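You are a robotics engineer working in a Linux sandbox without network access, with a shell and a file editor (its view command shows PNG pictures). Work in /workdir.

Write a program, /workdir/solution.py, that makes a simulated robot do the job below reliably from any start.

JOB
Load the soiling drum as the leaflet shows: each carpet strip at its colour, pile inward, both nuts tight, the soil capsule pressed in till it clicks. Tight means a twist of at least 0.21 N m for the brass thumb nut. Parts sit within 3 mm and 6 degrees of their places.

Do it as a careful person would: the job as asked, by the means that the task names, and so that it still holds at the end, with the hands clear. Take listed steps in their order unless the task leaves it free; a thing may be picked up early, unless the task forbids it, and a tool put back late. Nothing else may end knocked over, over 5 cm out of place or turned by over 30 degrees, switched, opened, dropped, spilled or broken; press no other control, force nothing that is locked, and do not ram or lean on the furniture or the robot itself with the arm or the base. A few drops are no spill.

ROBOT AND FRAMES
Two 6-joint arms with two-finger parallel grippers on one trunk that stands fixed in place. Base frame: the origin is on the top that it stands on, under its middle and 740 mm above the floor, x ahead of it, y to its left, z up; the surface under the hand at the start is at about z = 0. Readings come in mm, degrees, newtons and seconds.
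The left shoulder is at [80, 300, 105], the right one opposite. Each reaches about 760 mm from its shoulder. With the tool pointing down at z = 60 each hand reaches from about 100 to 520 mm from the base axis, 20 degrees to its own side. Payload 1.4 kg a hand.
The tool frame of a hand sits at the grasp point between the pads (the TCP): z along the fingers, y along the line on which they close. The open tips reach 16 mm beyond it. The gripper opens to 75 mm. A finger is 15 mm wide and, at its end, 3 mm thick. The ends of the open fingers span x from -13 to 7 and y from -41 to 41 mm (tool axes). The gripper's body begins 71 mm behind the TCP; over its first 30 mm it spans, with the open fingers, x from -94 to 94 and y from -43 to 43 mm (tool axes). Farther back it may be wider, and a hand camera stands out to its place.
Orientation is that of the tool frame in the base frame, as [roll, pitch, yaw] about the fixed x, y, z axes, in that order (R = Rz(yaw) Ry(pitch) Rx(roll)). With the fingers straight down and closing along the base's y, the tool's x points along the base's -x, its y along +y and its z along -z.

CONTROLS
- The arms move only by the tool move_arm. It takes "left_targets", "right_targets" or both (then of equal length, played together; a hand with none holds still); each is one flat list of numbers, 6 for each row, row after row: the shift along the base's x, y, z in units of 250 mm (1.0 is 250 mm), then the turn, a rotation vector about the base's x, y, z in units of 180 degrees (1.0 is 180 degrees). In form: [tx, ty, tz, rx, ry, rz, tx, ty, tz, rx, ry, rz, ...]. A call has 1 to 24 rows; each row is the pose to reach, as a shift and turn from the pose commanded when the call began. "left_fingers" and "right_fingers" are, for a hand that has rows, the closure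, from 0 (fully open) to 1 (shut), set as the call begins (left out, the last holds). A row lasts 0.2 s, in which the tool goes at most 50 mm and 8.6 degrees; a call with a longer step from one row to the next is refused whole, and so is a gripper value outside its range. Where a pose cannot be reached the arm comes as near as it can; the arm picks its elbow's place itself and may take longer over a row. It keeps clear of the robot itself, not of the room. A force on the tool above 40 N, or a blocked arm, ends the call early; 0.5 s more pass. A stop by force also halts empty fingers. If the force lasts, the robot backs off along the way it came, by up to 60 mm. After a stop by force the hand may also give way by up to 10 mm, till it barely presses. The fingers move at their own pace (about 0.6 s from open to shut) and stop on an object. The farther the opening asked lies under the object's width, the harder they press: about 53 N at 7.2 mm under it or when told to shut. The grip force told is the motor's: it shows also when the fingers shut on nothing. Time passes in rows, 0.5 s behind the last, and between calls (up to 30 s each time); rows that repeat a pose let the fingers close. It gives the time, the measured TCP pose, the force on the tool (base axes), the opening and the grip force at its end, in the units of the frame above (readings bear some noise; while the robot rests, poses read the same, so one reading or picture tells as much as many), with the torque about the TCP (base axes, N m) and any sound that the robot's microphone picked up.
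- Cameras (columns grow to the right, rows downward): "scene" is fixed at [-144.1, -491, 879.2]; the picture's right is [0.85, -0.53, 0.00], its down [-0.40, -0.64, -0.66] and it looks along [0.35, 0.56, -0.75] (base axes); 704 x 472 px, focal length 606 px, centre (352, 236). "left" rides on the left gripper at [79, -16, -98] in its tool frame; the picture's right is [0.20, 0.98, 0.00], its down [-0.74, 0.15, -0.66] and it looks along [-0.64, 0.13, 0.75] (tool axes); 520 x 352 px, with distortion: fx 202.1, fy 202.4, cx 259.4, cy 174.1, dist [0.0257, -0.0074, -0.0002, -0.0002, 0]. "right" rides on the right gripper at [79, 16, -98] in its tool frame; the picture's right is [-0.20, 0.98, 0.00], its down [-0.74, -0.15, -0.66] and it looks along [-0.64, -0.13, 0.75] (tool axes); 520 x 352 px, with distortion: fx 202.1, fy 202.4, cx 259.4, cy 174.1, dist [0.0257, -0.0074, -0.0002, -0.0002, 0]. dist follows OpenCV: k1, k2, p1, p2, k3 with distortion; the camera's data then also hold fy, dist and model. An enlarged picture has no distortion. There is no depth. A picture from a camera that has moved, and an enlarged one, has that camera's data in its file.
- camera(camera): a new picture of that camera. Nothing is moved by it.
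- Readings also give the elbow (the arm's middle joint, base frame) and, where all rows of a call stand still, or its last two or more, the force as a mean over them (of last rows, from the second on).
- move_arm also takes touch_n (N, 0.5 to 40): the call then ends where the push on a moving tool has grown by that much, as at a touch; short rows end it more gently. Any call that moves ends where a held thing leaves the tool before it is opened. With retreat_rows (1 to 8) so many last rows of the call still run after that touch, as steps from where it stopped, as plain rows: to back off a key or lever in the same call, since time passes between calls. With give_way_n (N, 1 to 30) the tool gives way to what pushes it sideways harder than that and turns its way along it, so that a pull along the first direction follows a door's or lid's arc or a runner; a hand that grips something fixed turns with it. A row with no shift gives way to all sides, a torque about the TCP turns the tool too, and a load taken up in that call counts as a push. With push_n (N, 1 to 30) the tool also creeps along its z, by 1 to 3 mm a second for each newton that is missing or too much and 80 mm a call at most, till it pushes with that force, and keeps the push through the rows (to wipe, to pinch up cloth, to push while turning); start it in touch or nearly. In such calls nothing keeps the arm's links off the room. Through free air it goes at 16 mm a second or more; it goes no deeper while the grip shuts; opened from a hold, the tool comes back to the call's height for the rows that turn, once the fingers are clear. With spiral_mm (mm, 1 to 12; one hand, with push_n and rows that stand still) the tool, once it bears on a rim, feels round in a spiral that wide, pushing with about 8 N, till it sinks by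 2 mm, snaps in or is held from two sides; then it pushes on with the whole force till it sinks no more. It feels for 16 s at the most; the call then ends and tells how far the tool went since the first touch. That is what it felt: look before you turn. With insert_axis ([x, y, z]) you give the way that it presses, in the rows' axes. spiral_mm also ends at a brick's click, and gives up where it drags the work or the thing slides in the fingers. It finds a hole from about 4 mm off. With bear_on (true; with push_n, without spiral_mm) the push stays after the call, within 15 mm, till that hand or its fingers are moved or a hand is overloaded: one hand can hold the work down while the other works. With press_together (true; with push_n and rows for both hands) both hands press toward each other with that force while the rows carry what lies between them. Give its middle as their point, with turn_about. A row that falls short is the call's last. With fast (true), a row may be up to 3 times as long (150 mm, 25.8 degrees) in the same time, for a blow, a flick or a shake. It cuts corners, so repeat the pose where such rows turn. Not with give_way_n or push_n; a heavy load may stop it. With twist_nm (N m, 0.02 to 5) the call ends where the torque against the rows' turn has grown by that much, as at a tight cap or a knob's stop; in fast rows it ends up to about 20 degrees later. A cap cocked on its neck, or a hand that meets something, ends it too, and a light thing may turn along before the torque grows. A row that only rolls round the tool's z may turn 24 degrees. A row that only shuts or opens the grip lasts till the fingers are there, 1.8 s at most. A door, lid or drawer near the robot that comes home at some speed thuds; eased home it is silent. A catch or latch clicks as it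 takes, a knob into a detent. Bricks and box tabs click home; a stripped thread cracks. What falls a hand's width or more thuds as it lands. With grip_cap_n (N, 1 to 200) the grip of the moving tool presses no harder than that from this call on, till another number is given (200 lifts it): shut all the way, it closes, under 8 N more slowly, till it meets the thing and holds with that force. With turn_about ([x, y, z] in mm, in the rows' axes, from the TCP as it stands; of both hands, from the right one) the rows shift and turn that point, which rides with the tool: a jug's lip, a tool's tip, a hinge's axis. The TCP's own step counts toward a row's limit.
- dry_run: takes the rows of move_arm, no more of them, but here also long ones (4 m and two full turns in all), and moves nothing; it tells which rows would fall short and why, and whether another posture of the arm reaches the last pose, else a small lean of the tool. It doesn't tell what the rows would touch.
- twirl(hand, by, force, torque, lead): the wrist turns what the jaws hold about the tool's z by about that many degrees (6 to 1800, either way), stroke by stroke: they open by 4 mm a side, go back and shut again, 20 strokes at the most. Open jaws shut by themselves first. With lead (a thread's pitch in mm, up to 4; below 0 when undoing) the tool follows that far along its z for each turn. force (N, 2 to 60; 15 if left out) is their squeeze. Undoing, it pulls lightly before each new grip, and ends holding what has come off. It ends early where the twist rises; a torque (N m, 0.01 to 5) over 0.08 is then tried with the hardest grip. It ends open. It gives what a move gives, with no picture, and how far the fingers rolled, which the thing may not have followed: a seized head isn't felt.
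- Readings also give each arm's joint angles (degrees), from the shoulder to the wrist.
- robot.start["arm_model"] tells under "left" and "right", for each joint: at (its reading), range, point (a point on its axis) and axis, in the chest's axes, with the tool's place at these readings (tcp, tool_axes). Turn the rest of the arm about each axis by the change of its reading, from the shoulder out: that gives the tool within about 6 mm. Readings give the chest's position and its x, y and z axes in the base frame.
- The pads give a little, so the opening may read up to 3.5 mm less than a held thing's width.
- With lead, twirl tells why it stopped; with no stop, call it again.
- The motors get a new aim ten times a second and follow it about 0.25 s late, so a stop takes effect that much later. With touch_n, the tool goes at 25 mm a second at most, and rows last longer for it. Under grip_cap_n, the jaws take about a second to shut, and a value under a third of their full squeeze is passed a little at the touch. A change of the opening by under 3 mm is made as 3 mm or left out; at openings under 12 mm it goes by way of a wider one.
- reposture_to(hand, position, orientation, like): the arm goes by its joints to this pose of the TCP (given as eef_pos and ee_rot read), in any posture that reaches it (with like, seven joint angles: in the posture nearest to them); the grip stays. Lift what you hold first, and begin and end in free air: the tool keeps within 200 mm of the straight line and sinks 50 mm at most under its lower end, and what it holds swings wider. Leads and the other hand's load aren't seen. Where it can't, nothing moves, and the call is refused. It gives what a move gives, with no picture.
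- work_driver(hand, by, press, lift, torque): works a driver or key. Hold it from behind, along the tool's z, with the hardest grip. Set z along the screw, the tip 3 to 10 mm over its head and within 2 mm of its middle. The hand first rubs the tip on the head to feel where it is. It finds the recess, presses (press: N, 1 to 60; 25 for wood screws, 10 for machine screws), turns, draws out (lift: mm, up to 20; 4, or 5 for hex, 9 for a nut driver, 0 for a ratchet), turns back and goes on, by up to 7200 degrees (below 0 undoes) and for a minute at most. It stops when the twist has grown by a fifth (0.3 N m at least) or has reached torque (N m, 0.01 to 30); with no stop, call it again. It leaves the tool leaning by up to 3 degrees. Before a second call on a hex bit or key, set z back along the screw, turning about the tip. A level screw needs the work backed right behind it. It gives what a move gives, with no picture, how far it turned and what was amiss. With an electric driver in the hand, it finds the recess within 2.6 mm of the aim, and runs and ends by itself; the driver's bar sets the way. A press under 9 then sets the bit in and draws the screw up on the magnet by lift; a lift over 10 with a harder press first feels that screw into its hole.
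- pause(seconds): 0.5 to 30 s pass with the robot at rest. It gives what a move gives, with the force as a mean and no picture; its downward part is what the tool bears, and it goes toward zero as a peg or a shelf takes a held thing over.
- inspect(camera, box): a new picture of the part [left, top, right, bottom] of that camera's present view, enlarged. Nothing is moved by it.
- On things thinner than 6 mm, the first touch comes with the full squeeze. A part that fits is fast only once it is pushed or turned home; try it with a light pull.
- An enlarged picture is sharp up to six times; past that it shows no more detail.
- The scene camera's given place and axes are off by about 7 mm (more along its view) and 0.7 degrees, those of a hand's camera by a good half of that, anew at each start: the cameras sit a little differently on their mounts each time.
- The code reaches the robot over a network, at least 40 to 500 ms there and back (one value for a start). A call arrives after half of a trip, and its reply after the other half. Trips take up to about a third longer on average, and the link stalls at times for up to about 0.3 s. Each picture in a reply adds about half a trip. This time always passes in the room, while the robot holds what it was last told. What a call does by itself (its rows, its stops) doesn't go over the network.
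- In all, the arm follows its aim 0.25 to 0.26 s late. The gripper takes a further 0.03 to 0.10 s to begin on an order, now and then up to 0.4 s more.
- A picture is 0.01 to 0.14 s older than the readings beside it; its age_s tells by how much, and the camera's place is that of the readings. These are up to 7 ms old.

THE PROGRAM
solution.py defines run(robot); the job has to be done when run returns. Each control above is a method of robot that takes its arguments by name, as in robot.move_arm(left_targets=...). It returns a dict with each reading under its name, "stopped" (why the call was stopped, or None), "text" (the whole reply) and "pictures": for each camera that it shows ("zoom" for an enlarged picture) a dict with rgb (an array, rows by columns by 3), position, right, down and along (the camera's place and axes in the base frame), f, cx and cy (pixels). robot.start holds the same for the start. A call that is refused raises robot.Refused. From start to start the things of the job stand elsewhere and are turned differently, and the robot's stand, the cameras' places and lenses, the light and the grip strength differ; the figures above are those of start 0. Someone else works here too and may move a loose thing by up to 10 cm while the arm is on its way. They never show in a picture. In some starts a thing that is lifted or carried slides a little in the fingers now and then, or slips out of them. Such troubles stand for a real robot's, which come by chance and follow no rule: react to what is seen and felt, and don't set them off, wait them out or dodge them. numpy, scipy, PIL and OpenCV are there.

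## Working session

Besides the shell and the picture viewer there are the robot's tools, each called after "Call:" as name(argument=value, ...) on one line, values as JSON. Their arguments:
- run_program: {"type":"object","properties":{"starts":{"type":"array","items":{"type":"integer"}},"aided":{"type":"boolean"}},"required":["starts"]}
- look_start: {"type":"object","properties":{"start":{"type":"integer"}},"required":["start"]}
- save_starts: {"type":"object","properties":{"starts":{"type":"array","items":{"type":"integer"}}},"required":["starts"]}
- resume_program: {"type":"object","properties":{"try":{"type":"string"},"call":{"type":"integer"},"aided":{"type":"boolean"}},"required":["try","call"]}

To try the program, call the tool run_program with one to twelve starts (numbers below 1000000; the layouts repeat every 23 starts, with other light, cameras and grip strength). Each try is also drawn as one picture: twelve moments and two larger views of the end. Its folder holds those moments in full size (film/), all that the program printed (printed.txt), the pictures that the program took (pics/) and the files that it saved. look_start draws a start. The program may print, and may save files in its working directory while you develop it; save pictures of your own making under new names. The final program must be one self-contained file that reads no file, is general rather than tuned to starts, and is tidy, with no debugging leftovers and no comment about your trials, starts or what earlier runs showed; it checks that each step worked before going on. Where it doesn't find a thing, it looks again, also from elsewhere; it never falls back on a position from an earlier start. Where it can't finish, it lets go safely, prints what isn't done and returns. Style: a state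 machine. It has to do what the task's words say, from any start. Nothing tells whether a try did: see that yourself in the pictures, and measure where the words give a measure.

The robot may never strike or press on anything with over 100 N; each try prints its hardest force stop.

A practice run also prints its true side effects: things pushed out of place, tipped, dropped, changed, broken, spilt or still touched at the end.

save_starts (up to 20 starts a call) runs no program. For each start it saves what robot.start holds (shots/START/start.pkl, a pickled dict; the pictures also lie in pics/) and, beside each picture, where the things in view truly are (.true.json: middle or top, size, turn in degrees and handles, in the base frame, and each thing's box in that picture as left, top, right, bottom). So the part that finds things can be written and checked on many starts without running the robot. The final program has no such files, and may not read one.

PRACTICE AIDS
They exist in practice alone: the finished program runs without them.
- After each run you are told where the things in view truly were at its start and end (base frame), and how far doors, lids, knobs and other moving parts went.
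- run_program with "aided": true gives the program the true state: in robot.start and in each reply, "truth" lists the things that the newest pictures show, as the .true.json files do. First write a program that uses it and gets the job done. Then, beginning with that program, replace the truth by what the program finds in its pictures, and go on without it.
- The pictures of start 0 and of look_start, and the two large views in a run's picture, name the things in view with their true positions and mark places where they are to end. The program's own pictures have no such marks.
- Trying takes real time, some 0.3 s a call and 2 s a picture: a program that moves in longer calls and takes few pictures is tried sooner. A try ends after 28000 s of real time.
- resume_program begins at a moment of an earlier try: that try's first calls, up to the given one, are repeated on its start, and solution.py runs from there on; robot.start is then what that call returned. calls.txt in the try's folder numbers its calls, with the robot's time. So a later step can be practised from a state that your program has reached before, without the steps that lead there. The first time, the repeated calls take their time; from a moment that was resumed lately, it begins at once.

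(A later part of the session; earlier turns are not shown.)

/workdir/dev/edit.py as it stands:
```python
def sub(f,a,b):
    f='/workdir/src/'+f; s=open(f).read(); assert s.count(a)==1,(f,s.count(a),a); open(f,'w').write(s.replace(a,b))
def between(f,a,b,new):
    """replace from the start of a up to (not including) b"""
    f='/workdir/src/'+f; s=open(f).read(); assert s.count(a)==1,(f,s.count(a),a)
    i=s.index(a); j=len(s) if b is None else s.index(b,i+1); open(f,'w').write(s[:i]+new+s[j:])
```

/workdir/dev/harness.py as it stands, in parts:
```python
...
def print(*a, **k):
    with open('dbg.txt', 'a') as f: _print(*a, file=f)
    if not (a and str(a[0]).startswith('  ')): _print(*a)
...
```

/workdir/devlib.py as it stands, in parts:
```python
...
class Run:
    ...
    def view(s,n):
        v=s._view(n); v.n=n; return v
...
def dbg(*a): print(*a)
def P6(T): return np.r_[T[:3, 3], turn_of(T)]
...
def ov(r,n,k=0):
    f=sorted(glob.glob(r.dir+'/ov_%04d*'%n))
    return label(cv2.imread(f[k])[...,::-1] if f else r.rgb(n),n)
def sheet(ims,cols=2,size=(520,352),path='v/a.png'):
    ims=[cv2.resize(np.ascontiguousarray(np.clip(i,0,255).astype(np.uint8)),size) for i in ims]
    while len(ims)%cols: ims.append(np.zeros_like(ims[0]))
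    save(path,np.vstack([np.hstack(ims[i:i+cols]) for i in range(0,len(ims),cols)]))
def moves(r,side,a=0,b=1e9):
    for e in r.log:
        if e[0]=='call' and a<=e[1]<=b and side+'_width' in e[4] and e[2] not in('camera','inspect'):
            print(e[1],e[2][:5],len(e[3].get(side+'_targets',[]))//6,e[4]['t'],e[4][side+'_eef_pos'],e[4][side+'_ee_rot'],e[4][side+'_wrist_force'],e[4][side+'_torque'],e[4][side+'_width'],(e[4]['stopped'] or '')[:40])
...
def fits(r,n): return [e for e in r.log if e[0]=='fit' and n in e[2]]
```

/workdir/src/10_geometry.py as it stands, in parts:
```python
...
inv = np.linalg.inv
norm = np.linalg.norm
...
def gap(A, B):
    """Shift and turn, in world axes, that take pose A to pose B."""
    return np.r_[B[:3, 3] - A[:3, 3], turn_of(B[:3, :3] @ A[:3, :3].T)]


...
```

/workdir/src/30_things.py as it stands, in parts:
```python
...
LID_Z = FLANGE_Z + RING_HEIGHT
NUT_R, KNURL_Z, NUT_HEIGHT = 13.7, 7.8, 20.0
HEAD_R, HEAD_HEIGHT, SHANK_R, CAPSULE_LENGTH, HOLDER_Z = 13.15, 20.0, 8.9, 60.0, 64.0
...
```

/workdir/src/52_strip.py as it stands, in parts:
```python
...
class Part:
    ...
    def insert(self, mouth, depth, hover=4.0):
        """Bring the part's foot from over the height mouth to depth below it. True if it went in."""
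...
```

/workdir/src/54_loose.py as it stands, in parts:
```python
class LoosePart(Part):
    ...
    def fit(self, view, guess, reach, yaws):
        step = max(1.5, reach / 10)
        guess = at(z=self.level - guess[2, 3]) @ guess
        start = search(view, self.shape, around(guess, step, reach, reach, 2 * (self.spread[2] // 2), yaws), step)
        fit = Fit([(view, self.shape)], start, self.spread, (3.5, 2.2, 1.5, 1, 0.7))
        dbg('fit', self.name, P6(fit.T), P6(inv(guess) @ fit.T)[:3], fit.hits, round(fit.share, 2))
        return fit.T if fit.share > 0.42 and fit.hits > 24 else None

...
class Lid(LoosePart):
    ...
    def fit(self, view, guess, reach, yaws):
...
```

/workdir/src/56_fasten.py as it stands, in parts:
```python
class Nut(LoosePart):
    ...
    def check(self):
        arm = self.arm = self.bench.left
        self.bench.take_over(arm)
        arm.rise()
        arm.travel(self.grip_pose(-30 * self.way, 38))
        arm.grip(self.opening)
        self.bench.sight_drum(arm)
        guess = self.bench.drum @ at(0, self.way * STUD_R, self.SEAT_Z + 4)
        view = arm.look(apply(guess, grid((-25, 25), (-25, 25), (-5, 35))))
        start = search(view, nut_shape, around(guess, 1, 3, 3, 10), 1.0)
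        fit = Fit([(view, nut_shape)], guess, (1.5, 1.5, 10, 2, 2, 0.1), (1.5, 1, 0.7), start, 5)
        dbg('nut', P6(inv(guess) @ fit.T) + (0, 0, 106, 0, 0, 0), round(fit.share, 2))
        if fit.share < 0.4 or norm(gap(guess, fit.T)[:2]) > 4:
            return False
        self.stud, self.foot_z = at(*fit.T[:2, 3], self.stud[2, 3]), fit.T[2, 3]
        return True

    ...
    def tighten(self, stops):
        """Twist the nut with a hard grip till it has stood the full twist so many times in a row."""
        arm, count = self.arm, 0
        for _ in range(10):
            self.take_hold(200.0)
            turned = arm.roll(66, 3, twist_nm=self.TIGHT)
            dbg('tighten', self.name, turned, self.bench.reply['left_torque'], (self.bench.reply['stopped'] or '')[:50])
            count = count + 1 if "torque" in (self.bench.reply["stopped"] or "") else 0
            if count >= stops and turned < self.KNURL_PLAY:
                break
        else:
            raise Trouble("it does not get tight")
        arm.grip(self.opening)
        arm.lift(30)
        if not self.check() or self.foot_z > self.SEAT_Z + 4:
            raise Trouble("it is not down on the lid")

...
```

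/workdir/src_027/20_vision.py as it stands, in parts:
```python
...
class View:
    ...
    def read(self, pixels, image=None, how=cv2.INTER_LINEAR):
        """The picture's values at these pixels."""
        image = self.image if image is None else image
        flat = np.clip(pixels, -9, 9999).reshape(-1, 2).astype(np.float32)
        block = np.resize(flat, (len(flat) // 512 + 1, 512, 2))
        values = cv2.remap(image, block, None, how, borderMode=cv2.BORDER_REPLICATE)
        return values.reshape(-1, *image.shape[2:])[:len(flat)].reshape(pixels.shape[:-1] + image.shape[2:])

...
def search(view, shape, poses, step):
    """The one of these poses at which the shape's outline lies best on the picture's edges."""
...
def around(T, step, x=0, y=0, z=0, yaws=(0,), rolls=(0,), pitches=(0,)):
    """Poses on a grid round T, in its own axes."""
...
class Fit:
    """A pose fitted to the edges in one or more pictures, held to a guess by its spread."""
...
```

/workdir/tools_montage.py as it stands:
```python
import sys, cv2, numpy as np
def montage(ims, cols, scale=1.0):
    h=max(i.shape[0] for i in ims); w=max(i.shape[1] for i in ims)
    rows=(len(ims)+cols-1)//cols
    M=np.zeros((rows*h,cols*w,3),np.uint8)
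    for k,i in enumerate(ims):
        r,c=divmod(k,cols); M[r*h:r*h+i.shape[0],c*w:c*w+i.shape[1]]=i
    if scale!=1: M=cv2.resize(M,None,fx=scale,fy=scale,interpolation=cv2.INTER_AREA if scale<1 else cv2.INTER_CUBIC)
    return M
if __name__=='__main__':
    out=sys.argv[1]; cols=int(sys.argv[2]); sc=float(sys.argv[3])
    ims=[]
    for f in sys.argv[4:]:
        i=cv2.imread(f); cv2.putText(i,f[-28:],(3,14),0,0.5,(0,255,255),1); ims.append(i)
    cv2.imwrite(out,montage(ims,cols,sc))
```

```bash
cd /workdir && rm -f v/a.png; python3 - <<'E'
from devlib import *
r=Run('035_start130')
sheet([ov(r,494),ov(r,495),ov(r,516),ov(r,517)],2,(780,528))
E
grep -h "nut \[" runs/035_start*/dbg.txt | cut -c1-90 | awk '{printf "%s | ", $0} NR%2==0{print ""}' | sed 's/  */ /g' | cut -c1-200 | head -50
```

```text
 [358 485s] nut [ -1.7 2.21 110.27 1.11 0.88 -0. ] 0.86 | [434 634s] nut [ -1.67 2.07 104.61 0.88 0.88 -0. ] 0.87 | 
 [471 678s] nut [ -1.92 0.12 109.89 0.07 1.11 -0. ] 0.87 | [545 829s] nut [ -3.54 0.38 105.01 0.45 0.97 -0. ] 0.85 | 
 [549 833s] nut [ -1.54 2.1 104.71 0.89 0.94 -0. ] 0.88 | [562 852s] nut [ -1.61 2.08 104.94 1.06 1.11 -0. ] 0.86 | 
 [359 545s] nut [ -0.78 1.33 108.64 0.92 0.99 -0. ] 0.79 | [432 708s] nut [ -1.01 0.96 102.78 0.38 1.36 -0. ] 0.8 | 
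 [483 772s] nut [ -2.33 -0.63 108.36 -0.49 1.27 0. ] 0.82 | [558 935s] nut [ -3.15 0.09 104.5 -0.19 1.2 -0. ] 0.79 | 
 [562 940s] nut [ -0.71 0.71 102.9 0.49 1.2 0. ] 0.8 | [575 962s] nut [ -1.03 1.64 104.35 1.5 0.53 -0. ] 0.87 | 
 [341 588s] nut [ -1.19 1.76 109.27 0.86 1.11 -0. ] 0.9 | [418 770s] nut [ -1.63 2.16 104.81 1.15 0.75 -0. ] 0.88 | 
 [453 819s] nut [ -2.12 -0.55 109.09 -0.99 1.2 0. ] 0.79 | [528 998s] nut [ -2.14 0.05 103.75 -0.33 1.06 0. ] 0.8 | 
 [532 1004s] nut [ -1.49 1.77 105.34 0.75 0.61 0. ] 0.85 | [544 1027s] nut [ -1.65 1.99 105.46 1.42 0.78 -0. ] 0.84 | 
 [377 544s] nut [ -1.58 1.89 109.42 0.62 1.41 0. ] 0.84 | [466 741s] nut [ -0.65 0.64 101.79 -0.02 0.67 0. ] 0.78 | 
 [546 823s] nut [ -2.26 -0.08 108.12 0.28 1.78 -0. ] 0.76 | [630 1003s] nut [ -2.56 0.36 103.67 0.56 0.5 -0. ] 0.82 | 
 [634 1007s] nut [ -0.79 0.82 103.28 0.49 1. 0. ] 0.83 | [647 1028s] nut [ -0.88 1.06 103.71 0.57 0.77 -0. ] 0.79 | 
 [391 517s] nut [ -1.21 1.25 108.74 0.56 1.97 0. ] 0.77 | [465 666s] nut [ -1.31 1.34 103.48 0.35 1.31 -0. ] 0.82 | 
 [499 701s] nut [ -1.89 -0.47 108.11 -0.21 1.31 0. ] 0.83 | [571 848s] nut [ -2.2 0.19 103.57 0.45 0.92 -0. ] 0.85 | 
 [575 852s] nut [ -1.39 1.15 103.74 0.6 1.78 0. ] 0.8 | [587 871s] nut [ -1.42 1.19 104.02 0.41 1.64 0. ] 0.8 | 
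 [346 496s] nut [ -1.38 2.29 110.43 1.08 0.89 -0. ] 0.76 | [425 657s] nut [ -1.07 1.04 102.8 0.14 0.8 -0. ] 0.83 | 
 [461 697s] nut [ -2.96 -0.04 109.56 0.1 1.2 0. ] 0.9 | [540 858s] nut [ -1.92 0.11 103.13 0.09 0.8 -0. ] 0.75 | 
 [544 862s] nut [ -0.85 0.9 103.2 1.14 1.19 -0. ] 0.73 | [557 884s] nut [ -1.06 0.98 103.59 0.83 1.37 -0. ] 0.8 | 
 [358 486s] nut [ -1.02 1.47 109.15 1.34 1.19 0. ] 0.91 | [440 643s] nut [ -1.05 1.5 103.62 1.2 0.77 0. ] 0.85 | 
 [473 677s] nut [ -1.26 -0.07 108.67 0.31 1.21 -0. ] 0.8 | [546 828s] nut [ -2.27 0.07 104.73 -0.43 1.3 -0. ] 0.78 | 
 [550 832s] nut [ -1.44 1.57 104.57 1.45 1.02 -0. ] 0.85 | [563 852s] nut [ -1.16 1.39 104.02 1.31 1.31 -0. ] 0.9 | 
 [432 591s] nut [ -1.03 1.32 108.77 0.72 0.84 -0. ] 0.83 | [506 746s] nut [ -1.63 1.61 104.06 0.5 0.9 -0. ] 0.83 | 
 [541 783s] nut [ -1.4 0.06 109.26 -0.05 1.09 -0. ] 0.85 | [615 940s] nut [ -2.07 -0.24 103.64 -0.6 1.35 0. ] 0.85 | 
 [619 943s] nut [ -1.36 1.54 104.45 1. 0.61 -0. ] 0.83 | [632 963s] nut [ -1.48 1.48 104.44 0.51 0.81 -0. ] 0.86 | 
 [361 564s] nut [ -1.3 1.04 106.88 0.02 1.15 0. ] 0.75 | [437 730s] nut [ -0.57 1.1 101.33 0.41 0.99 -0. ] 0.82 | 
 [473 775s] nut [ -1.37 0.61 110.14 -0.2 1.21 -0. ] 0.77 | [553 946s] nut [ -1.21 0.3 104.47 -1.37 1.88 0. ] 0.75 | 
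 [557 951s] nut [ -1.37 1.28 104.67 0.84 0.98 -0. ] 0.85 | [570 973s] nut [ -1.51 1.61 104.66 1.22 1.13 -0. ] 0.84 | 
 [395 542s] nut [ -1.67 2.72 109.52 1.02 1.12 -0. ] 0.88 | [475 699s] nut [ -1.71 2.44 103.3 0.59 1.29 -0. ] 0.87 | 
 [517 750s] nut [ -4.21 0.63 111.4 -0.28 0.76 -0. ] 0.83 | [374 531s] nut [ -1.72 2.2 109.99 1.24 1.22 -0. ] 0.85 | 
 [448 693s] nut [ -1.81 1.76 104.08 1.07 0.84 -0. ] 0.88 | [499 733s] nut [ -2.47 -0.03 105.19 0.54 0.42 0. ] 0.82 | 
 [573 889s] nut [ -3.43 0.07 105.31 -0.75 0.86 0. ] 0.8 | [577 893s] nut [ -1.61 1.82 104.37 0.63 1.15 -0. ] 0.87 | 
 [590 913s] nut [ -1.55 1.77 104.59 0.69 0.98 -0. ] 0.85 | 
```

View /workdir/v/a.png

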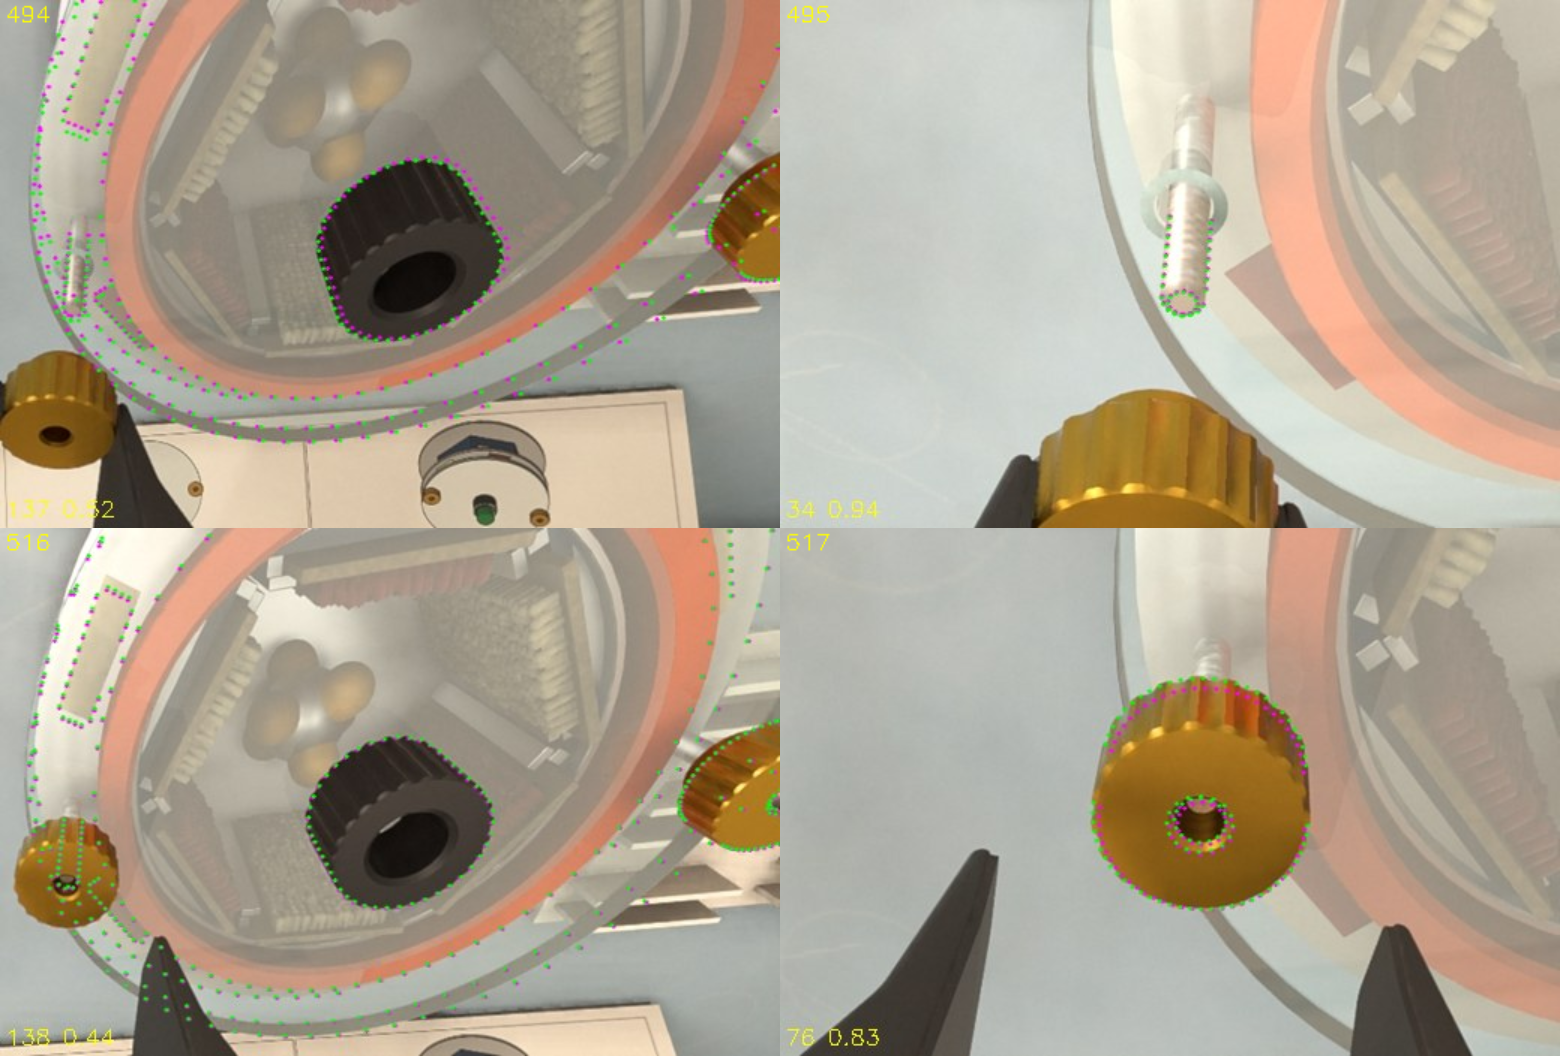

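```bash
cd /workdir && cat dev/harness.py | head -90; python3 - <<'E'
from devlib import *
import re,devlib
data=[]
for d in sorted(glob.glob('runs/035_*')):
    r=Run(d[5:])
    ns=[int(m[1]) for m in re.finditer(r'\[(\d+) \d+s\] nut \[',open(d+'/dbg.txt').read())]
    st=sorted(glob.glob(d+'/state_*'))
    for k,n in enumerate(ns):
        if k in (1,3) and not (d.endswith('130') and k==3): data.append((r,n,1 if k==1 else -1))
print(len(data)); print(fits(data[0][0],data[0][1])[0])
E
```

```text
# ---- dev harness
import pickle as _pk, io as _io, os as _os, time as _tm, types as _ty, traceback as _tb
np.set_printoptions(precision=2, suppress=True, linewidth=200)
_D = dict(n=0, log=[], ov=0, overlays=True)
_print = print
def print(*a, **k):
    with open('dbg.txt', 'a') as f: _print(*a, file=f)
    if not (a and str(a[0]).startswith('  ')): _print(*a)
class _Proxy:
    def __init__(s, r): s._r = r; s.start = r.start; s.Refused = r.Refused
    def __getattr__(s, name):
        f = getattr(s._r, name)
        def g(**kw):
            try:
                out = f(**kw)
            except s.Refused as e:
                print('   [%d] REFUSED' % _D['n'], name, e); raise
            _D['n'] += 1
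            if 't' in out: _D['t'] = out['t']
            if 'truth' in out: _D['truth'] = out['truth']
            _D['log'].append(('call', _D['n'], name, kw, {k: v for k, v in out.items() if k != 'pictures'}))
            for p in out.get('pictures', {}).values(): p['n'] = _D['n']
            if out.get('stopped'): print('   [%d] stopped:' % _D['n'], out['stopped'])
            if name in ('twirl',): print('   [%d]' % _D['n'], {k: v for k, v in out.items() if k not in _D['keys']})
            else:
                for k in out:
                    if k not in _D['keys'] and name not in ('camera', 'inspect'): print('   [%d] %s: %s' % (_D['n'], k, out[k]))
            return out
        return g
def dbg(*a): print('  [%d %.0fs]' % (_D['n'], _D.get('t', 0)), *a)
def P6(T): return np.r_[T[:3, 3], turn_of(T)]
_vi = View.__init__
def _vinit(s, picture, T=None):
    _vi(s, picture, T); s.n = picture.get('n', 0)
    if s.n: _D['log'].append(('view', s.n, s.T.copy(), {k: v for k, v in picture.items() if k != 'rgb'}))
View.__init__ = _vinit
_fi = Fit.__init__
def _finit(s, sights, guess, *a, **k):
    _fi(s, sights, guess, *a, **k)
    _D['log'].append(('fit', _D['n'], [v.n for v, _ in sights], guess, s.T, s.hits, s.share))
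    if _D['overlays']:
        v, shape = sights[-1]
        im = np.clip(v.image, 0, 255).astype(np.uint8)[..., ::-1].copy()
        for T, col in ((guess, (255, 0, 255)), (s.T, (0, 255, 0))):
            for u in v.project(placed(T, shape(apply(inv(T), v.eye)))[:, :3]):
                if np.abs(u).max() < 2000: cv2.circle(im, tuple(int(x) for x in np.round(u * 16)), 12, col, -1, cv2.LINE_AA, 4)
        cv2.putText(im, '%d %.2f' % (s.hits, s.share), (3, 345), 0, 0.5, (0, 255, 255), 1)
        _D['ov'] += 1
        cv2.imwrite('ov_%04d_%04d.jpg' % (v.n, _D['ov']), im, [1, 88])
Fit.__init__ = _finit
class _PK(_pk.Pickler):
    def persistent_id(s, o):
        if isinstance(o, _Proxy): return 'robot'
        if isinstance(o, (type, _ty.FunctionType)) and globals().get(o.__name__) is o: return 'g:' + o.__name__
class _UP(_pk.Unpickler):
    def persistent_load(s, i): return _D['robot'] if i == 'robot' else globals()[i[2:]]
def snap(job, tag=''):
    with open('state_%04d_%s.pkl' % (_D['n'], tag), 'wb') as f: _PK(f).dump((job, _D['n'], _D['keys']))
_run = run
def run(robot):
    r = _D['robot'] = _Proxy(robot); _D['keys'] = set(robot.start) | {'left_mean force', 'right_mean force', "left joints allow a turn about the tool's z of", "right joints allow a turn about the tool's z of", 'stopped', 'text', 'pictures', 'truth'}
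    if 'truth' in robot.start: _D['truth'] = robot.start['truth']
    t0 = _tm.time()
    try:
        if RESUME:
            job, _D['n'], _D['keys'] = _UP(open(RESUME, 'rb')).load()
        else:
            job = Job(r)
        main(job)
    except Exception:
        print(_tb.format_exc())
    finally:
        _pk.dump(_D['log'], open('log.pkl', 'wb'))
        print('real %.0f s cpu %.0f s calls %d robot %.0f s' % (_tm.time() - t0, _tm.process_time(), _D['n'], _D.get('t', 0)))
21
('fit', 434, [434], array([[  1.  ,  -0.03,   0.  , 291.39],
       [  0.03,   1.  ,   0.  , 196.  ],
       [  0.  ,   0.  ,   1.  , 106.  ],
       [  0.  ,   0.  ,   0.  ,   1.  ]]), array([[  1.  ,  -0.03,   0.02, 289.65],
       [  0.03,   1.  ,  -0.01, 198.01],
       [ -0.02,   0.02,   1.  , 104.61],
       [  0.  ,   0.  ,   0.  ,   1.  ]]), 80, np.float64(0.8695652173913043))
```

```bash
cd /workdir && cat > v/nutr.py <<'E'
from devlib import *
import re,devlib
data=[]
for d in sorted(glob.glob('runs/035_*')):
    r=Run(d[5:])
    ns=[int(m[1]) for m in re.finditer(r'\[(\d+) \d+s\] nut \[',open(d+'/dbg.txt').read())]
    for k,n in enumerate(ns):
        if k<4: data.append((r.view(n),fits(r,n)[0][3],k))
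for R,KZ in ((13.7,7.8),(13.9,7.8),(14.0,7.8),(14.0,8.0),(14.1,8.0)):
    devlib.NUT_R=R; devlib.KNURL_Z=KZ
    out={k:[] for k in range(4)}
    for v,g,k in data:
        st=search(v,nut_shape,around(g,1,5,5,10),1.0)
        f=Fit([(v,nut_shape)],g,(1.5,1.5,10,2,2,.1),(1.5,1,.7),st,5)
        out[k].append(np.r_[P6(inv(g)@f.T)[:3]+(0,0,106),f.share])
    print(R,KZ)
    for k in out: print('  ',k,np.mean(out[k],0),np.std(out[k],0))
E
PYTHONPATH=. python3 v/nutr.py
```

```text
Traceback (most recent call last):
  File "/workdir/v/nutr.py", line 1, in <module>
    from devlib import *
  File "/workdir/devlib.py", line 4, in <module>
    exec(compile(source(),'core','exec'),globals())
    ~~~~^^^^^^^^^^^^^^^^^^^^^^^^^^^^^^^^^^^^^^^^^^^
  File "core", line 5, in <module>
    np.set_printoptions(precision=2,suppress=True,linewidth=170)
    ^^^^^^^^^^
ModuleNotFoundError: No module named 'cv2'
```

```bash
cd /workdir && python3 - < v/nutr.py
```

```text
13.7 7.8
   0 [ -1.32   1.77 109.19   0.83] [0.3  0.51 0.93 0.05]
   1 [ -1.28   1.51 103.33   0.84] [0.42 0.54 1.04 0.03]
   2 [ -2.2   -0.04 108.89   0.82] [0.81 0.4  1.5  0.04]
   3 [ -2.45   0.14 104.18   0.8 ] [0.69 0.17 0.68 0.04]
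13.9 7.8
   0 [ -0.73   1.27 107.8    0.83] [0.31 0.53 0.97 0.05]
   1 [ -0.62   0.96 101.7    0.82] [0.42 0.54 1.08 0.03]
   2 [ -1.47  -0.23 107.69   0.84] [0.72 0.4  1.49 0.03]
   3 [ -1.54  -0.09 102.59   0.8 ] [0.67 0.23 0.84 0.02]
14.0 7.8
   0 [ -0.42   0.99 107.08   0.82] [0.34 0.56 1.03 0.04]
   1 [ -0.3    0.67 100.89   0.83] [0.39 0.52 1.05 0.02]
   2 [ -1.12  -0.29 107.09   0.83] [0.7  0.39 1.5  0.03]
   3 [ -1.13  -0.19 101.88   0.79] [0.65 0.29 0.86 0.02]
14.0 8.0
   0 [ -0.52   1.07 107.23   0.82] [0.4  0.56 1.04 0.05]
   1 [ -0.4    0.79 101.13   0.82] [0.41 0.53 1.08 0.03]
   2 [ -1.42  -0.16 107.48   0.83] [0.65 0.33 1.45 0.02]
   3 [ -1.39  -0.15 102.19   0.8 ] [0.63 0.26 0.82 0.03]
14.1 8.0
   0 [ -0.19   0.79 106.47   0.83] [0.37 0.54 0.99 0.06]
   1 [ -0.03   0.45 100.28   0.81] [0.38 0.49 1.04 0.03]
   2 [ -1.06  -0.21 106.89   0.82] [0.63 0.32 1.42 0.02]
   3 [ -0.97  -0.24 101.49   0.8 ] [0.59 0.28 0.83 0.02]
```

```bash
cd /workdir && python3 - <<'E'
import sys
sys.path.insert(0,'dev')
from edit import *
sub('30_things.py','NUT_R, KNURL_Z, NUT_HEIGHT = 13.7,','NUT_R, KNURL_Z, NUT_HEIGHT = 14.0,')
sub('56_fasten.py','around(guess, 1, 3, 3, 10), 1.0)\n        fit = Fit([(view, nut_shape)], guess, (1.5, 1.5, 10','around(guess, 1, 4, 4, 10), 1.0)\n        fit = Fit([(view, nut_shape)], guess, (1.5, 1.5, 10')
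sub('56_fasten.py','if fit.share < 0.4 or norm(gap(guess, fit.T)[:2]) > 4:','if fit.share < 0.4 or norm(gap(guess, fit.T)[:2]) > 8:')
sub('56_fasten.py','self.foot_z > self.SEAT_Z + 4:','self.foot_z > self.SEAT_Z + 3.5:')
E
F='stopped\|every row\|would fall\|stops so far'
grep -B9 -A8 "fingers met" runs/035_start116/dbg.txt | cut -c1-170; echo; grep -B12 -A10 "fingers met" runs/035_start118/dbg.txt | cut -c1-170; echo; grep -B22 -A22 "sticks in" runs/035_start123/dbg.txt | grep -v "$F" | cut -c1-170
```

```text
  [431 708s] drum left [-0.2  -0.26 -0.05 -0.26 -0.03 -0.1 ] 208 0.57 0.17
  [432 708s] nut [ -1.01   0.96 102.78   0.38   1.36  -0.  ] 0.8
  [432 708s] == find thumb nut 2
  [436 712s] fit thumb nut 2 [ 235.7  -140.88    0.82   -0.27   -0.09    0.01] [-2.    6.49  0.82] 76 0.83
   [437] every row is in reach: 
  [437 712s] grasp left False [ 235.33 -139.83   22.64] -70.56326328989019 7.999999999999981
  [437 712s] == pick thumb nut 2
  [441 720s] fit thumb nut 2 [ 235.75 -142.09    0.81   -0.02   -0.02    0.02] [ 0.05 -1.21  0.81] 80 0.87
  [443 722s] fit thumb nut 2 [ 236.17 -141.64    1.32    0.11    0.06    0.06] [0.42 0.45 1.32] 78 0.85
thumb nut 2, pick: the fingers met something
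  [446 726s] == recover thumb nut 2
  [448 729s] == find thumb nut 2
  [453 735s] fit thumb nut 2 [ 235.1  -142.56    0.49   -0.07   -0.03   -0.03] [-1.64  4.97  0.49] 72 0.78
   [454] every row is in reach: 
  [454 735s] grasp left False [ 234.26 -141.83   22.31] -40.70267753738591 7.999999999999981
  [454 735s] == pick thumb nut 2
  [458 743s] fit thumb nut 2 [ 234.72 -142.52    1.28    0.      0.07   -0.06] [-0.38  0.04  1.28] 74 0.8
  [460 744s] fit thumb nut 2 [ 234.41 -142.47    1.36    0.11    0.3    -0.02] [-0.31  0.05  1.36] 73 0.79

  [477 753s] fit thumb nut 2 [ 209.37 -109.67    0.01   -0.1    -0.02   -0.  ] [-4.5 -4.5  0. ] 0 0.0
thumb nut 2, pick: it is no longer where it was
  [477 753s] == recover thumb nut 2
  [479 756s] == find thumb nut 2
  [484 761s] fit thumb nut 2 [ 150.48 -153.01    0.33    0.03   -0.02   -0.01] [0.38 6.32 0.33] 68 0.74
   [485] every row is in reach: 
   [486] left hand would fall short: row 6, 7, 8, 9, 10 (row 6: the arm would meet the robot's body; short by 18.0 mm and 0.0 degrees; no clear posture reaches the last p
   [487] every row is in reach: 
  [487 761s] grasp left False [ 150.87 -151.97   22.15] -110.58706904258416 7.999999999999981
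  [487 761s] == pick thumb nut 2
  [491 768s] fit thumb nut 2 [ 150.04 -154.1     1.06   -0.14    0.1     2.98] [-0.44 -1.09  1.06] 59 0.64
  [493 770s] fit thumb nut 2 [ 151.14 -151.66    2.8     0.15    0.12    1.16] [1.23 2.37 2.8 ] 70 0.76
thumb nut 2, pick: the fingers met something
  [496 774s] == recover thumb nut 2
  [498 776s] == find thumb nut 2
  [503 782s] fit thumb nut 2 [ 150.1  -153.77    0.06    0.11    0.02   -0.  ] [0.39 5.84 0.06] 66 0.72
   [504] every row is in reach: 
   [505] left hand would fall short: row 6, 7, 8, 9, 10 (row 6: the arm would meet the robot's body; short by 22.0 mm and 0.0 degrees; no clear posture reaches the last p
   [506] left hand would fall short: row 6, 7, 8, 9, 10 (row 6: the arm would meet the robot's body; short by 15.0 mm and 0.0 degrees; no clear posture reaches the last p
   [507] left hand would fall short: row 6, 7, 8, 9, 10 (row 6: the arm would meet the robot's body; short by 5.0 mm and 0.0 degrees; no clear posture reaches the last po
   [508] left hand would fall short: row 6, 7, 8, 9 (row 6: the arm would meet the robot's body; short by 9.0 mm and 0.0 degrees; another posture of the arm reaches the l
   [509] left hand would fall short: row 6, 7, 8, 9, 10 (row 6: the arm would meet the robot's body; short by 10.0 mm and 0.0 degrees; no clear posture reaches the last p
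   [510] left hand would fall short: row 5, 6, 7, 8, 9, 10 (row 5: the arm would meet the robot's body; short by 10.0 mm and 1.0 degrees; no clear posture reaches the las

  [86 136s] drum left [ 0.4   0.94 -0.1   0.17 -0.03  0.08] 151 0.94 0.31
  [87 136s] held [ 0.13  1.12  0.61 -0.08  0.91  0.07] [ -1.23   1.   -85.38] 0.7 9.7
  [91 140s] aim [ 0.34 -0.28  1.36  0.08 -0.31  0.2 ]
  [93 144s] down 45 0.03167754318309335 [0.6 0.2 0.8]
  [94 146s] down 8.408576181829744 0.03657438235491384 [-0.4 -0.4 -0.2]
  [96 150s] == check cream strip 2
  [97 150s] drum left [ 0.06  0.02 -0.2   0.05 -0.01 -0.05] 164 0.92 0.21
  [98 150s] check [ 0.23 -0.73 -0.78  0.21  0.   -0.21] 1.0 cream
  [99 151s] == secure cream strip 2
  [99 151s] == find cream strip 3
  [102 155s] strip [ 0.59 -0.93 -0.55  0.6   1.95 -1.25] 1.0 cream
  [102 155s] == pick cream strip 3
  [109 166s] take cream strip 3 9.7 [ 1.22 -0.06 -1.35 -0.13 -0.29  0.04]
  [110 167s] == place cream strip 3
  [114 174s] drum left [-0.14 -0.26 -0.27 -0.12  0.03 -0.04] 162 0.84 0.17
  [115 174s] held [ 0.12  1.15 -6.27 -5.58  0.31 -0.19] [ -0.37  -7.22 -91.86] 0.5 9.7
  [119 179s] aim [ 1.11 -0.24  1.   -0.1   0.03  0.05]
  [122 184s] down 45 21.896187676629552 [-1.3  0.8  1.3]
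cream strip 3, place: it sticks in its slot
  [122 184s] == recover cream strip 3
  [124 186s] == place cream strip 3
  [127 189s] drum left [-0.08  0.42 -0.12 -0.01  0.05  0.03] 181 0.88 0.17
  [128 189s] held [ 0.61 -0.49  1.01 -1.49  0.82 -0.37] [ -0.63  -2.72 -84.95] 0.56 9.5
  [132 194s] aim [ 0.19 -1.38  0.02 -0.08 -0.43 -0.17]
  [134 198s] down 45 0.19507541303804032 [ 1.2 -1.2  0.1]
  [135 200s] down 8.831622966148345 2.166847636273431 [ 0.6 -0.3 -0.8]
  [137 203s] == check cream strip 3
  [138 203s] drum left [-0.28 -0.36 -0.13  0.01 -0.04 -0.  ] 202 0.91 0.13
  [139 203s] check [-0.39  0.6  -0.01 -0.18  0.02 -0.02] 0.8333333333333334 cream
  [140 205s] == secure cream strip 3
  [140 205s] == find red strip 1
  [143 209s] strip [-0.24 -0.04 -0.42  0.33  2.04 -1.  ] 1.0 red
  [143 209s] == pick red strip 1
  [149 219s] take red strip 1 9.7 [ 0.85 -0.66 -2.2   0.23 -0.2   0.01]
  [150 221s] == place red strip 1
  [154 226s] drum left [ 0.4   0.52 -0.12 -0.02 -0.01 -0.02] 152 0.94 0.27
  [155 226s] held [-0.25  0.59  2.43 -0.24  0.64 -0.07] [ -1.21   0.24 -83.56] 0.68 9.7
  [159 231s] aim [ 0.24  0.04  0.23 -0.27 -0.18 -0.2 ]
  [161 235s] down 45 -1.4937277333410748 [ 0.7 -0.4  0.3]
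  [162 237s] down 10.248437447191137 1.1661556558787964 [ 1.1 -1.   1.3]
  [164 240s] == check red strip 1
```

```bash
cd /workdir && F='stopped\|every row\|would fall\|stops so far'; for s in 115 123; do grep -B5 -A4 "lid, pick" runs/035_start$s/dbg.txt | grep -v "$F"| cut -c1-170; done; sed -n '/== find tumbler/,/== find seal/p' runs/035_start118/dbg.txt | grep -v "$F" | cut -c1-170; for s in runs/035_*; do echo $s $(sed -n '/== place tumbler/,/== find seal/p' $s/dbg.txt | grep "lag\|check \[" | cut -d']' -f2- | tr -s ' '); done
```

```text
  [271 384s] fit lid [ 370.61 -139.75    2.58   -0.61    0.18    2.2 ] [-6.27 -3.02  2.58] 216 0.93 1.0
  [272 384s] grasp right False [ 366.96 -143.27   35.66] 43.948874432091145 25.000000000000004
  [272 384s] == pick lid
  [276 390s] fit lid [ 368.21 -143.69    0.11   -0.89    0.14    1.84] [-2.55 -3.85 -2.47] 154 0.93 1.0
lid, pick: it is no longer where it was
  [278 391s] == recover lid
  [280 393s] == find lid
  [285 398s] fit lid [401.6  -98.86   0.55  -0.89   0.43   1.91] [-2.35 -3.13  0.55] 171 0.86 1.0
  [331 456s] == find lid
  [336 464s] fit lid [ 366.84 -163.96   -0.04   -0.23    0.4    -2.42] [-4.5  -1.32 -0.04] 213 0.92 1.0
  [337 464s] grasp right False [ 362.84 -167.06   33.03] 37.77198002213122 25.000000000000004
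  [337 464s] == pick lid
lid, pick: it is no longer where it was
  [341 470s] == recover lid
  [343 472s] == find lid
  [348 477s] fit lid [ 369.38 -247.63   -0.54   -0.35    0.71   -2.47] [-2.    0.02 -0.54] 185 0.97 1.0
  [201 308s] == find tumbler
  [205 312s] fit tumbler [ 247.12 -232.91   -0.9    -0.1     0.08   23.23] [-0.18 -0.73 -0.9 ] 54 0.87
  [206 312s] grasp left False [ 249.02 -234.32   40.16] -36.76993017672159 22.999999999999993
  [206 312s] == pick tumbler
  [210 320s] fit tumbler [ 242.12 -237.07   -1.25    0.01    0.04   25.64] [-6.24 -1.85 -1.25] 16 0.28
tumbler, pick: it is no longer where it was
  [210 320s] == recover tumbler
  [212 323s] == find tumbler
  [217 329s] fit tumbler [ 251.42 -236.23    0.36   -0.1     0.15   23.31] [  5.95 -15.88   0.36] 51 0.86
  [218 329s] grasp left False [ 253.32 -237.64   41.41] -36.68807054977382 22.999999999999993
  [218 329s] == pick tumbler
  [222 336s] fit tumbler [ 264.35 -247.79   -0.07    0.      0.02   22.28] [  7.3  -15.74  -0.07] 14 0.25
tumbler, pick: it is no longer where it was
  [222 336s] == recover tumbler
  [224 339s] == find tumbler
  [229 345s] fit tumbler [ 248.77 -231.6    -0.64   -0.12    0.13   23.78] [ 0.03 -0.95 -0.64] 40 0.68
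  [231 349s] grasp right False [ 249.02 -229.24   40.42] 83.78229970869121 22.999999999999993
  [231 349s] == pick tumbler
  [235 356s] fit tumbler [ 237.38 -228.92    1.11   -0.28    0.     23.45] [-9.34  7.04  1.11] 56 1.0
  [237 358s] fit tumbler [ 236.76 -228.56    1.62   -0.44   -0.09   23.16] [-0.43  0.57  1.63] 54 0.96
  [240 362s] take tumbler 42.2 [-0.7   0.01 -1.22 -0.55  0.09 -0.  ]
  [241 363s] == place tumbler
  [245 370s] drum right [ 1.96  0.03  0.16  0.5  -0.05 -0.11] 125 0.79 0.23
  [246 370s] held [ 0.36  0.54  1.26  0.25 -0.05  0.17] 0.91 0.4158805823817493 42.2
  [250 376s] drum right [-3.25  0.49  0.12 -0.22  0.05  0.37] 76 0.41 0.25
  [253 379s] lag [ 0.2  0.1 -1.1] [ 0.09 -0.66 11.09  0.26 -0.   15.05] 5.102399230083236 50.885345930653834
  [255 383s] == check tumbler
  [259 392s] drum left [-0.27  0.6   0.85 -0.09  0.03  0.03] 143 0.89 0.3
  [260 392s] check [ 0.08  0.39 -0.18 -0.11  0.09  8.68] 28 0.5
  [260 392s] == secure tumbler
  [260 392s] == find seal ring
runs/035_start115 lag [ 1.5 1.5 -0.1] [-0.42 0.64 10.65 -0.09 0.51 15. ] 4.714490604448237 50.772844421081615 check [-0. 0.85 -0.83 -0.15 0.15 12.74] 55 0.98
runs/035_start116 lag [ 0.9 -0.5 -0.6] [-0.26 0.28 11.85 0.21 0.44 14.92] 5.84792728353851 50.86222582989209 check [ 0.73 0.24 -0.32 -0.09 0.2 15.28] 29 0.53
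runs/035_start117 lag [ 0.1 0.4 -1.4] [-0.6 -0.3 8.8 0.17 0.6 15.03] 3.6975654732455396 49.92957042956136 check [ 0.01 -0.25 -0.67 0.06 -0.08 13.82] 47 0.85
runs/035_start118 lag [ 0.2 0.1 -1.1] [ 0.09 -0.66 11.09 0.26 -0. 15.05] 5.102399230083236 50.885345930653834 check [ 0.08 0.39 -0.18 -0.11 0.09 8.68] 28 0.5
runs/035_start119
runs/035_start120 lag [-0.7 -1.2 -3.1] [ -0.39 0.33 7.09 -0.27 -0.2 135.11] 3.714338576298779 48.2160610191787 check [ 1.37 -0.63 -0.29 -0.18 -0.06 15.64] 25 0.45
runs/035_start121 lag [-0.5 1.3 0.3] [ -0.5 0.34 10.89 0.48 -0.16 134.94] 5.135937879359297 50.6194900601806 check [ 0.84 -0.55 -0.63 -0.2 0.16 13.2 ] 42 0.76
runs/035_start122 lag [-0.9 -3. -1.9] [-0.54 -0.13 10. -1.2 0.08 15.23] 3.34639916267119 51.35000724107702 check [ 0.37 -0.88 -0.52 -0.32 0.16 12.24] 36 0.64
runs/035_start123 lag [ 0.4 -0.9 -1.5] [ 0.37 0.6 9.89 1.03 0.56 14.96] 3.818713424261759 50.75469800620974 check [ 1.5 -0.31 -0.26 -0.25 0.13 14.14] 25 0.46
runs/035_start124 lag [ 1.5 -0.8 -0.6] [ 0.06 -0.46 12.44 -0.27 0.42 134.71] 6.324782763205448 51.0357444128581 check [ 0.36 -0.55 -0.31 -0.08 0.09 15.42] 29 0.51
runs/035_start130 lag [ 0.1 -0.7 -2.4] [ -0.11 0.65 9.84 -0.14 1.02 -104.7 ] 4.585799490424385 50.01891065386431 check [ 0.4 -0.63 -0.37 -0.24 0.13 13.66] 32 0.58
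runs/035_start133 lag [ 0.1 0.9 -0.1] [ 0.14 0.44 8.44 0.95 0.35 134.78] 2.5 50.92130214700274 check [ 0.45 -0.53 -0.6 -0.16 0.09 14.22] 50 0.91
```

```bash
cd /workdir && rm -f v/a.png; python3 - <<'E'
from devlib import *
r=Run('035_start118'); q=Run('035_start123'); p=Run('035_start120')
n=[e[1] for e in p.log if e[0]=='fit']
import re
m=int(re.search(r'\[(\d+) \d+s\] check \[ *1.37',open(p.dir+'/dbg.txt').read())[1])
sheet([ov(r,210),ov(r,222),ov(r,250),ov(q,115),ov(q,128),ov(p,m)],3,(600,406))
moves(r,'left',492,497)
moves(Run('035_start116'),'left',442,448)
E
```

```text
492 move_ 3 769.7 [81.2, -135.7, 48.5] [-179.3, 10.8, 71.8] [-1.6, 0.2, -0.5] [-0.01, 0.04, 0.01] 46.0 
494 move_ 2 771.0 [83.4, -134.4, 40.5] [-179.5, 11.0, 71.1] [-1.0, -1.1, 0.6] [0.01, 0.03, 0.01] 46.0 
495 move_ 2 772.0 [83.1, -134.4, 41.3] [-179.6, 11.0, 70.7] [0.9, 0.3, -1.0] [0.01, 0.03, -0.01] 46.0 
496 move_ 5 773.7 [83.3, -135.9, 31.5] [-179.8, 11.5, 70.2] [-0.8, 0.1, 1.1] [0.03, -0.01, 0.02] 46.0 
497 pause 0 774.8 [83.3, -135.9, 31.5] [-179.8, 11.5, 70.2] [0.2, -0.2, 0.5] [-0.03, 0.01, 0.03] 46.0 
442 move_ 3 721.9 [233.1, -140.0, 55.0] [-179.7, 10.9, 109.6] [1.9, -6.1, 2.0] [0.04, 0.04, 0.02] 46.0 
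444 move_ 2 723.4 [232.1, -139.7, 44.2] [-179.8, 10.8, 109.5] [0.5, -0.7, 0.9] [0.04, 0.02, -0.01] 46.0 
445 move_ 2 724.5 [232.6, -140.6, 46.1] [-179.8, 11.4, 109.5] [0.3, -2.3, -0.2] [-0.01, 0.02, -0.02] 46.0 
446 move_ 5 726.3 [232.0, -140.2, 36.1] [-179.8, 11.6, 109.5] [-0.2, 0.4, 0.6] [0.01, 0.01, 0.01] 46.0 
447 pause 0 727.5 [232.0, -140.2, 36.0] [-179.8, 11.6, 109.5] [-0.4, 1.0, 0.1] [0.03, 0.0, 0.0] 46.0 
448 move_ 3 728.8 [232.2, -139.0, 65.2] [-179.8, 11.7, 109.5] [-1.0, 3.2, -2.2] [-0.04, -0.04, 0.02] 46.0 
```

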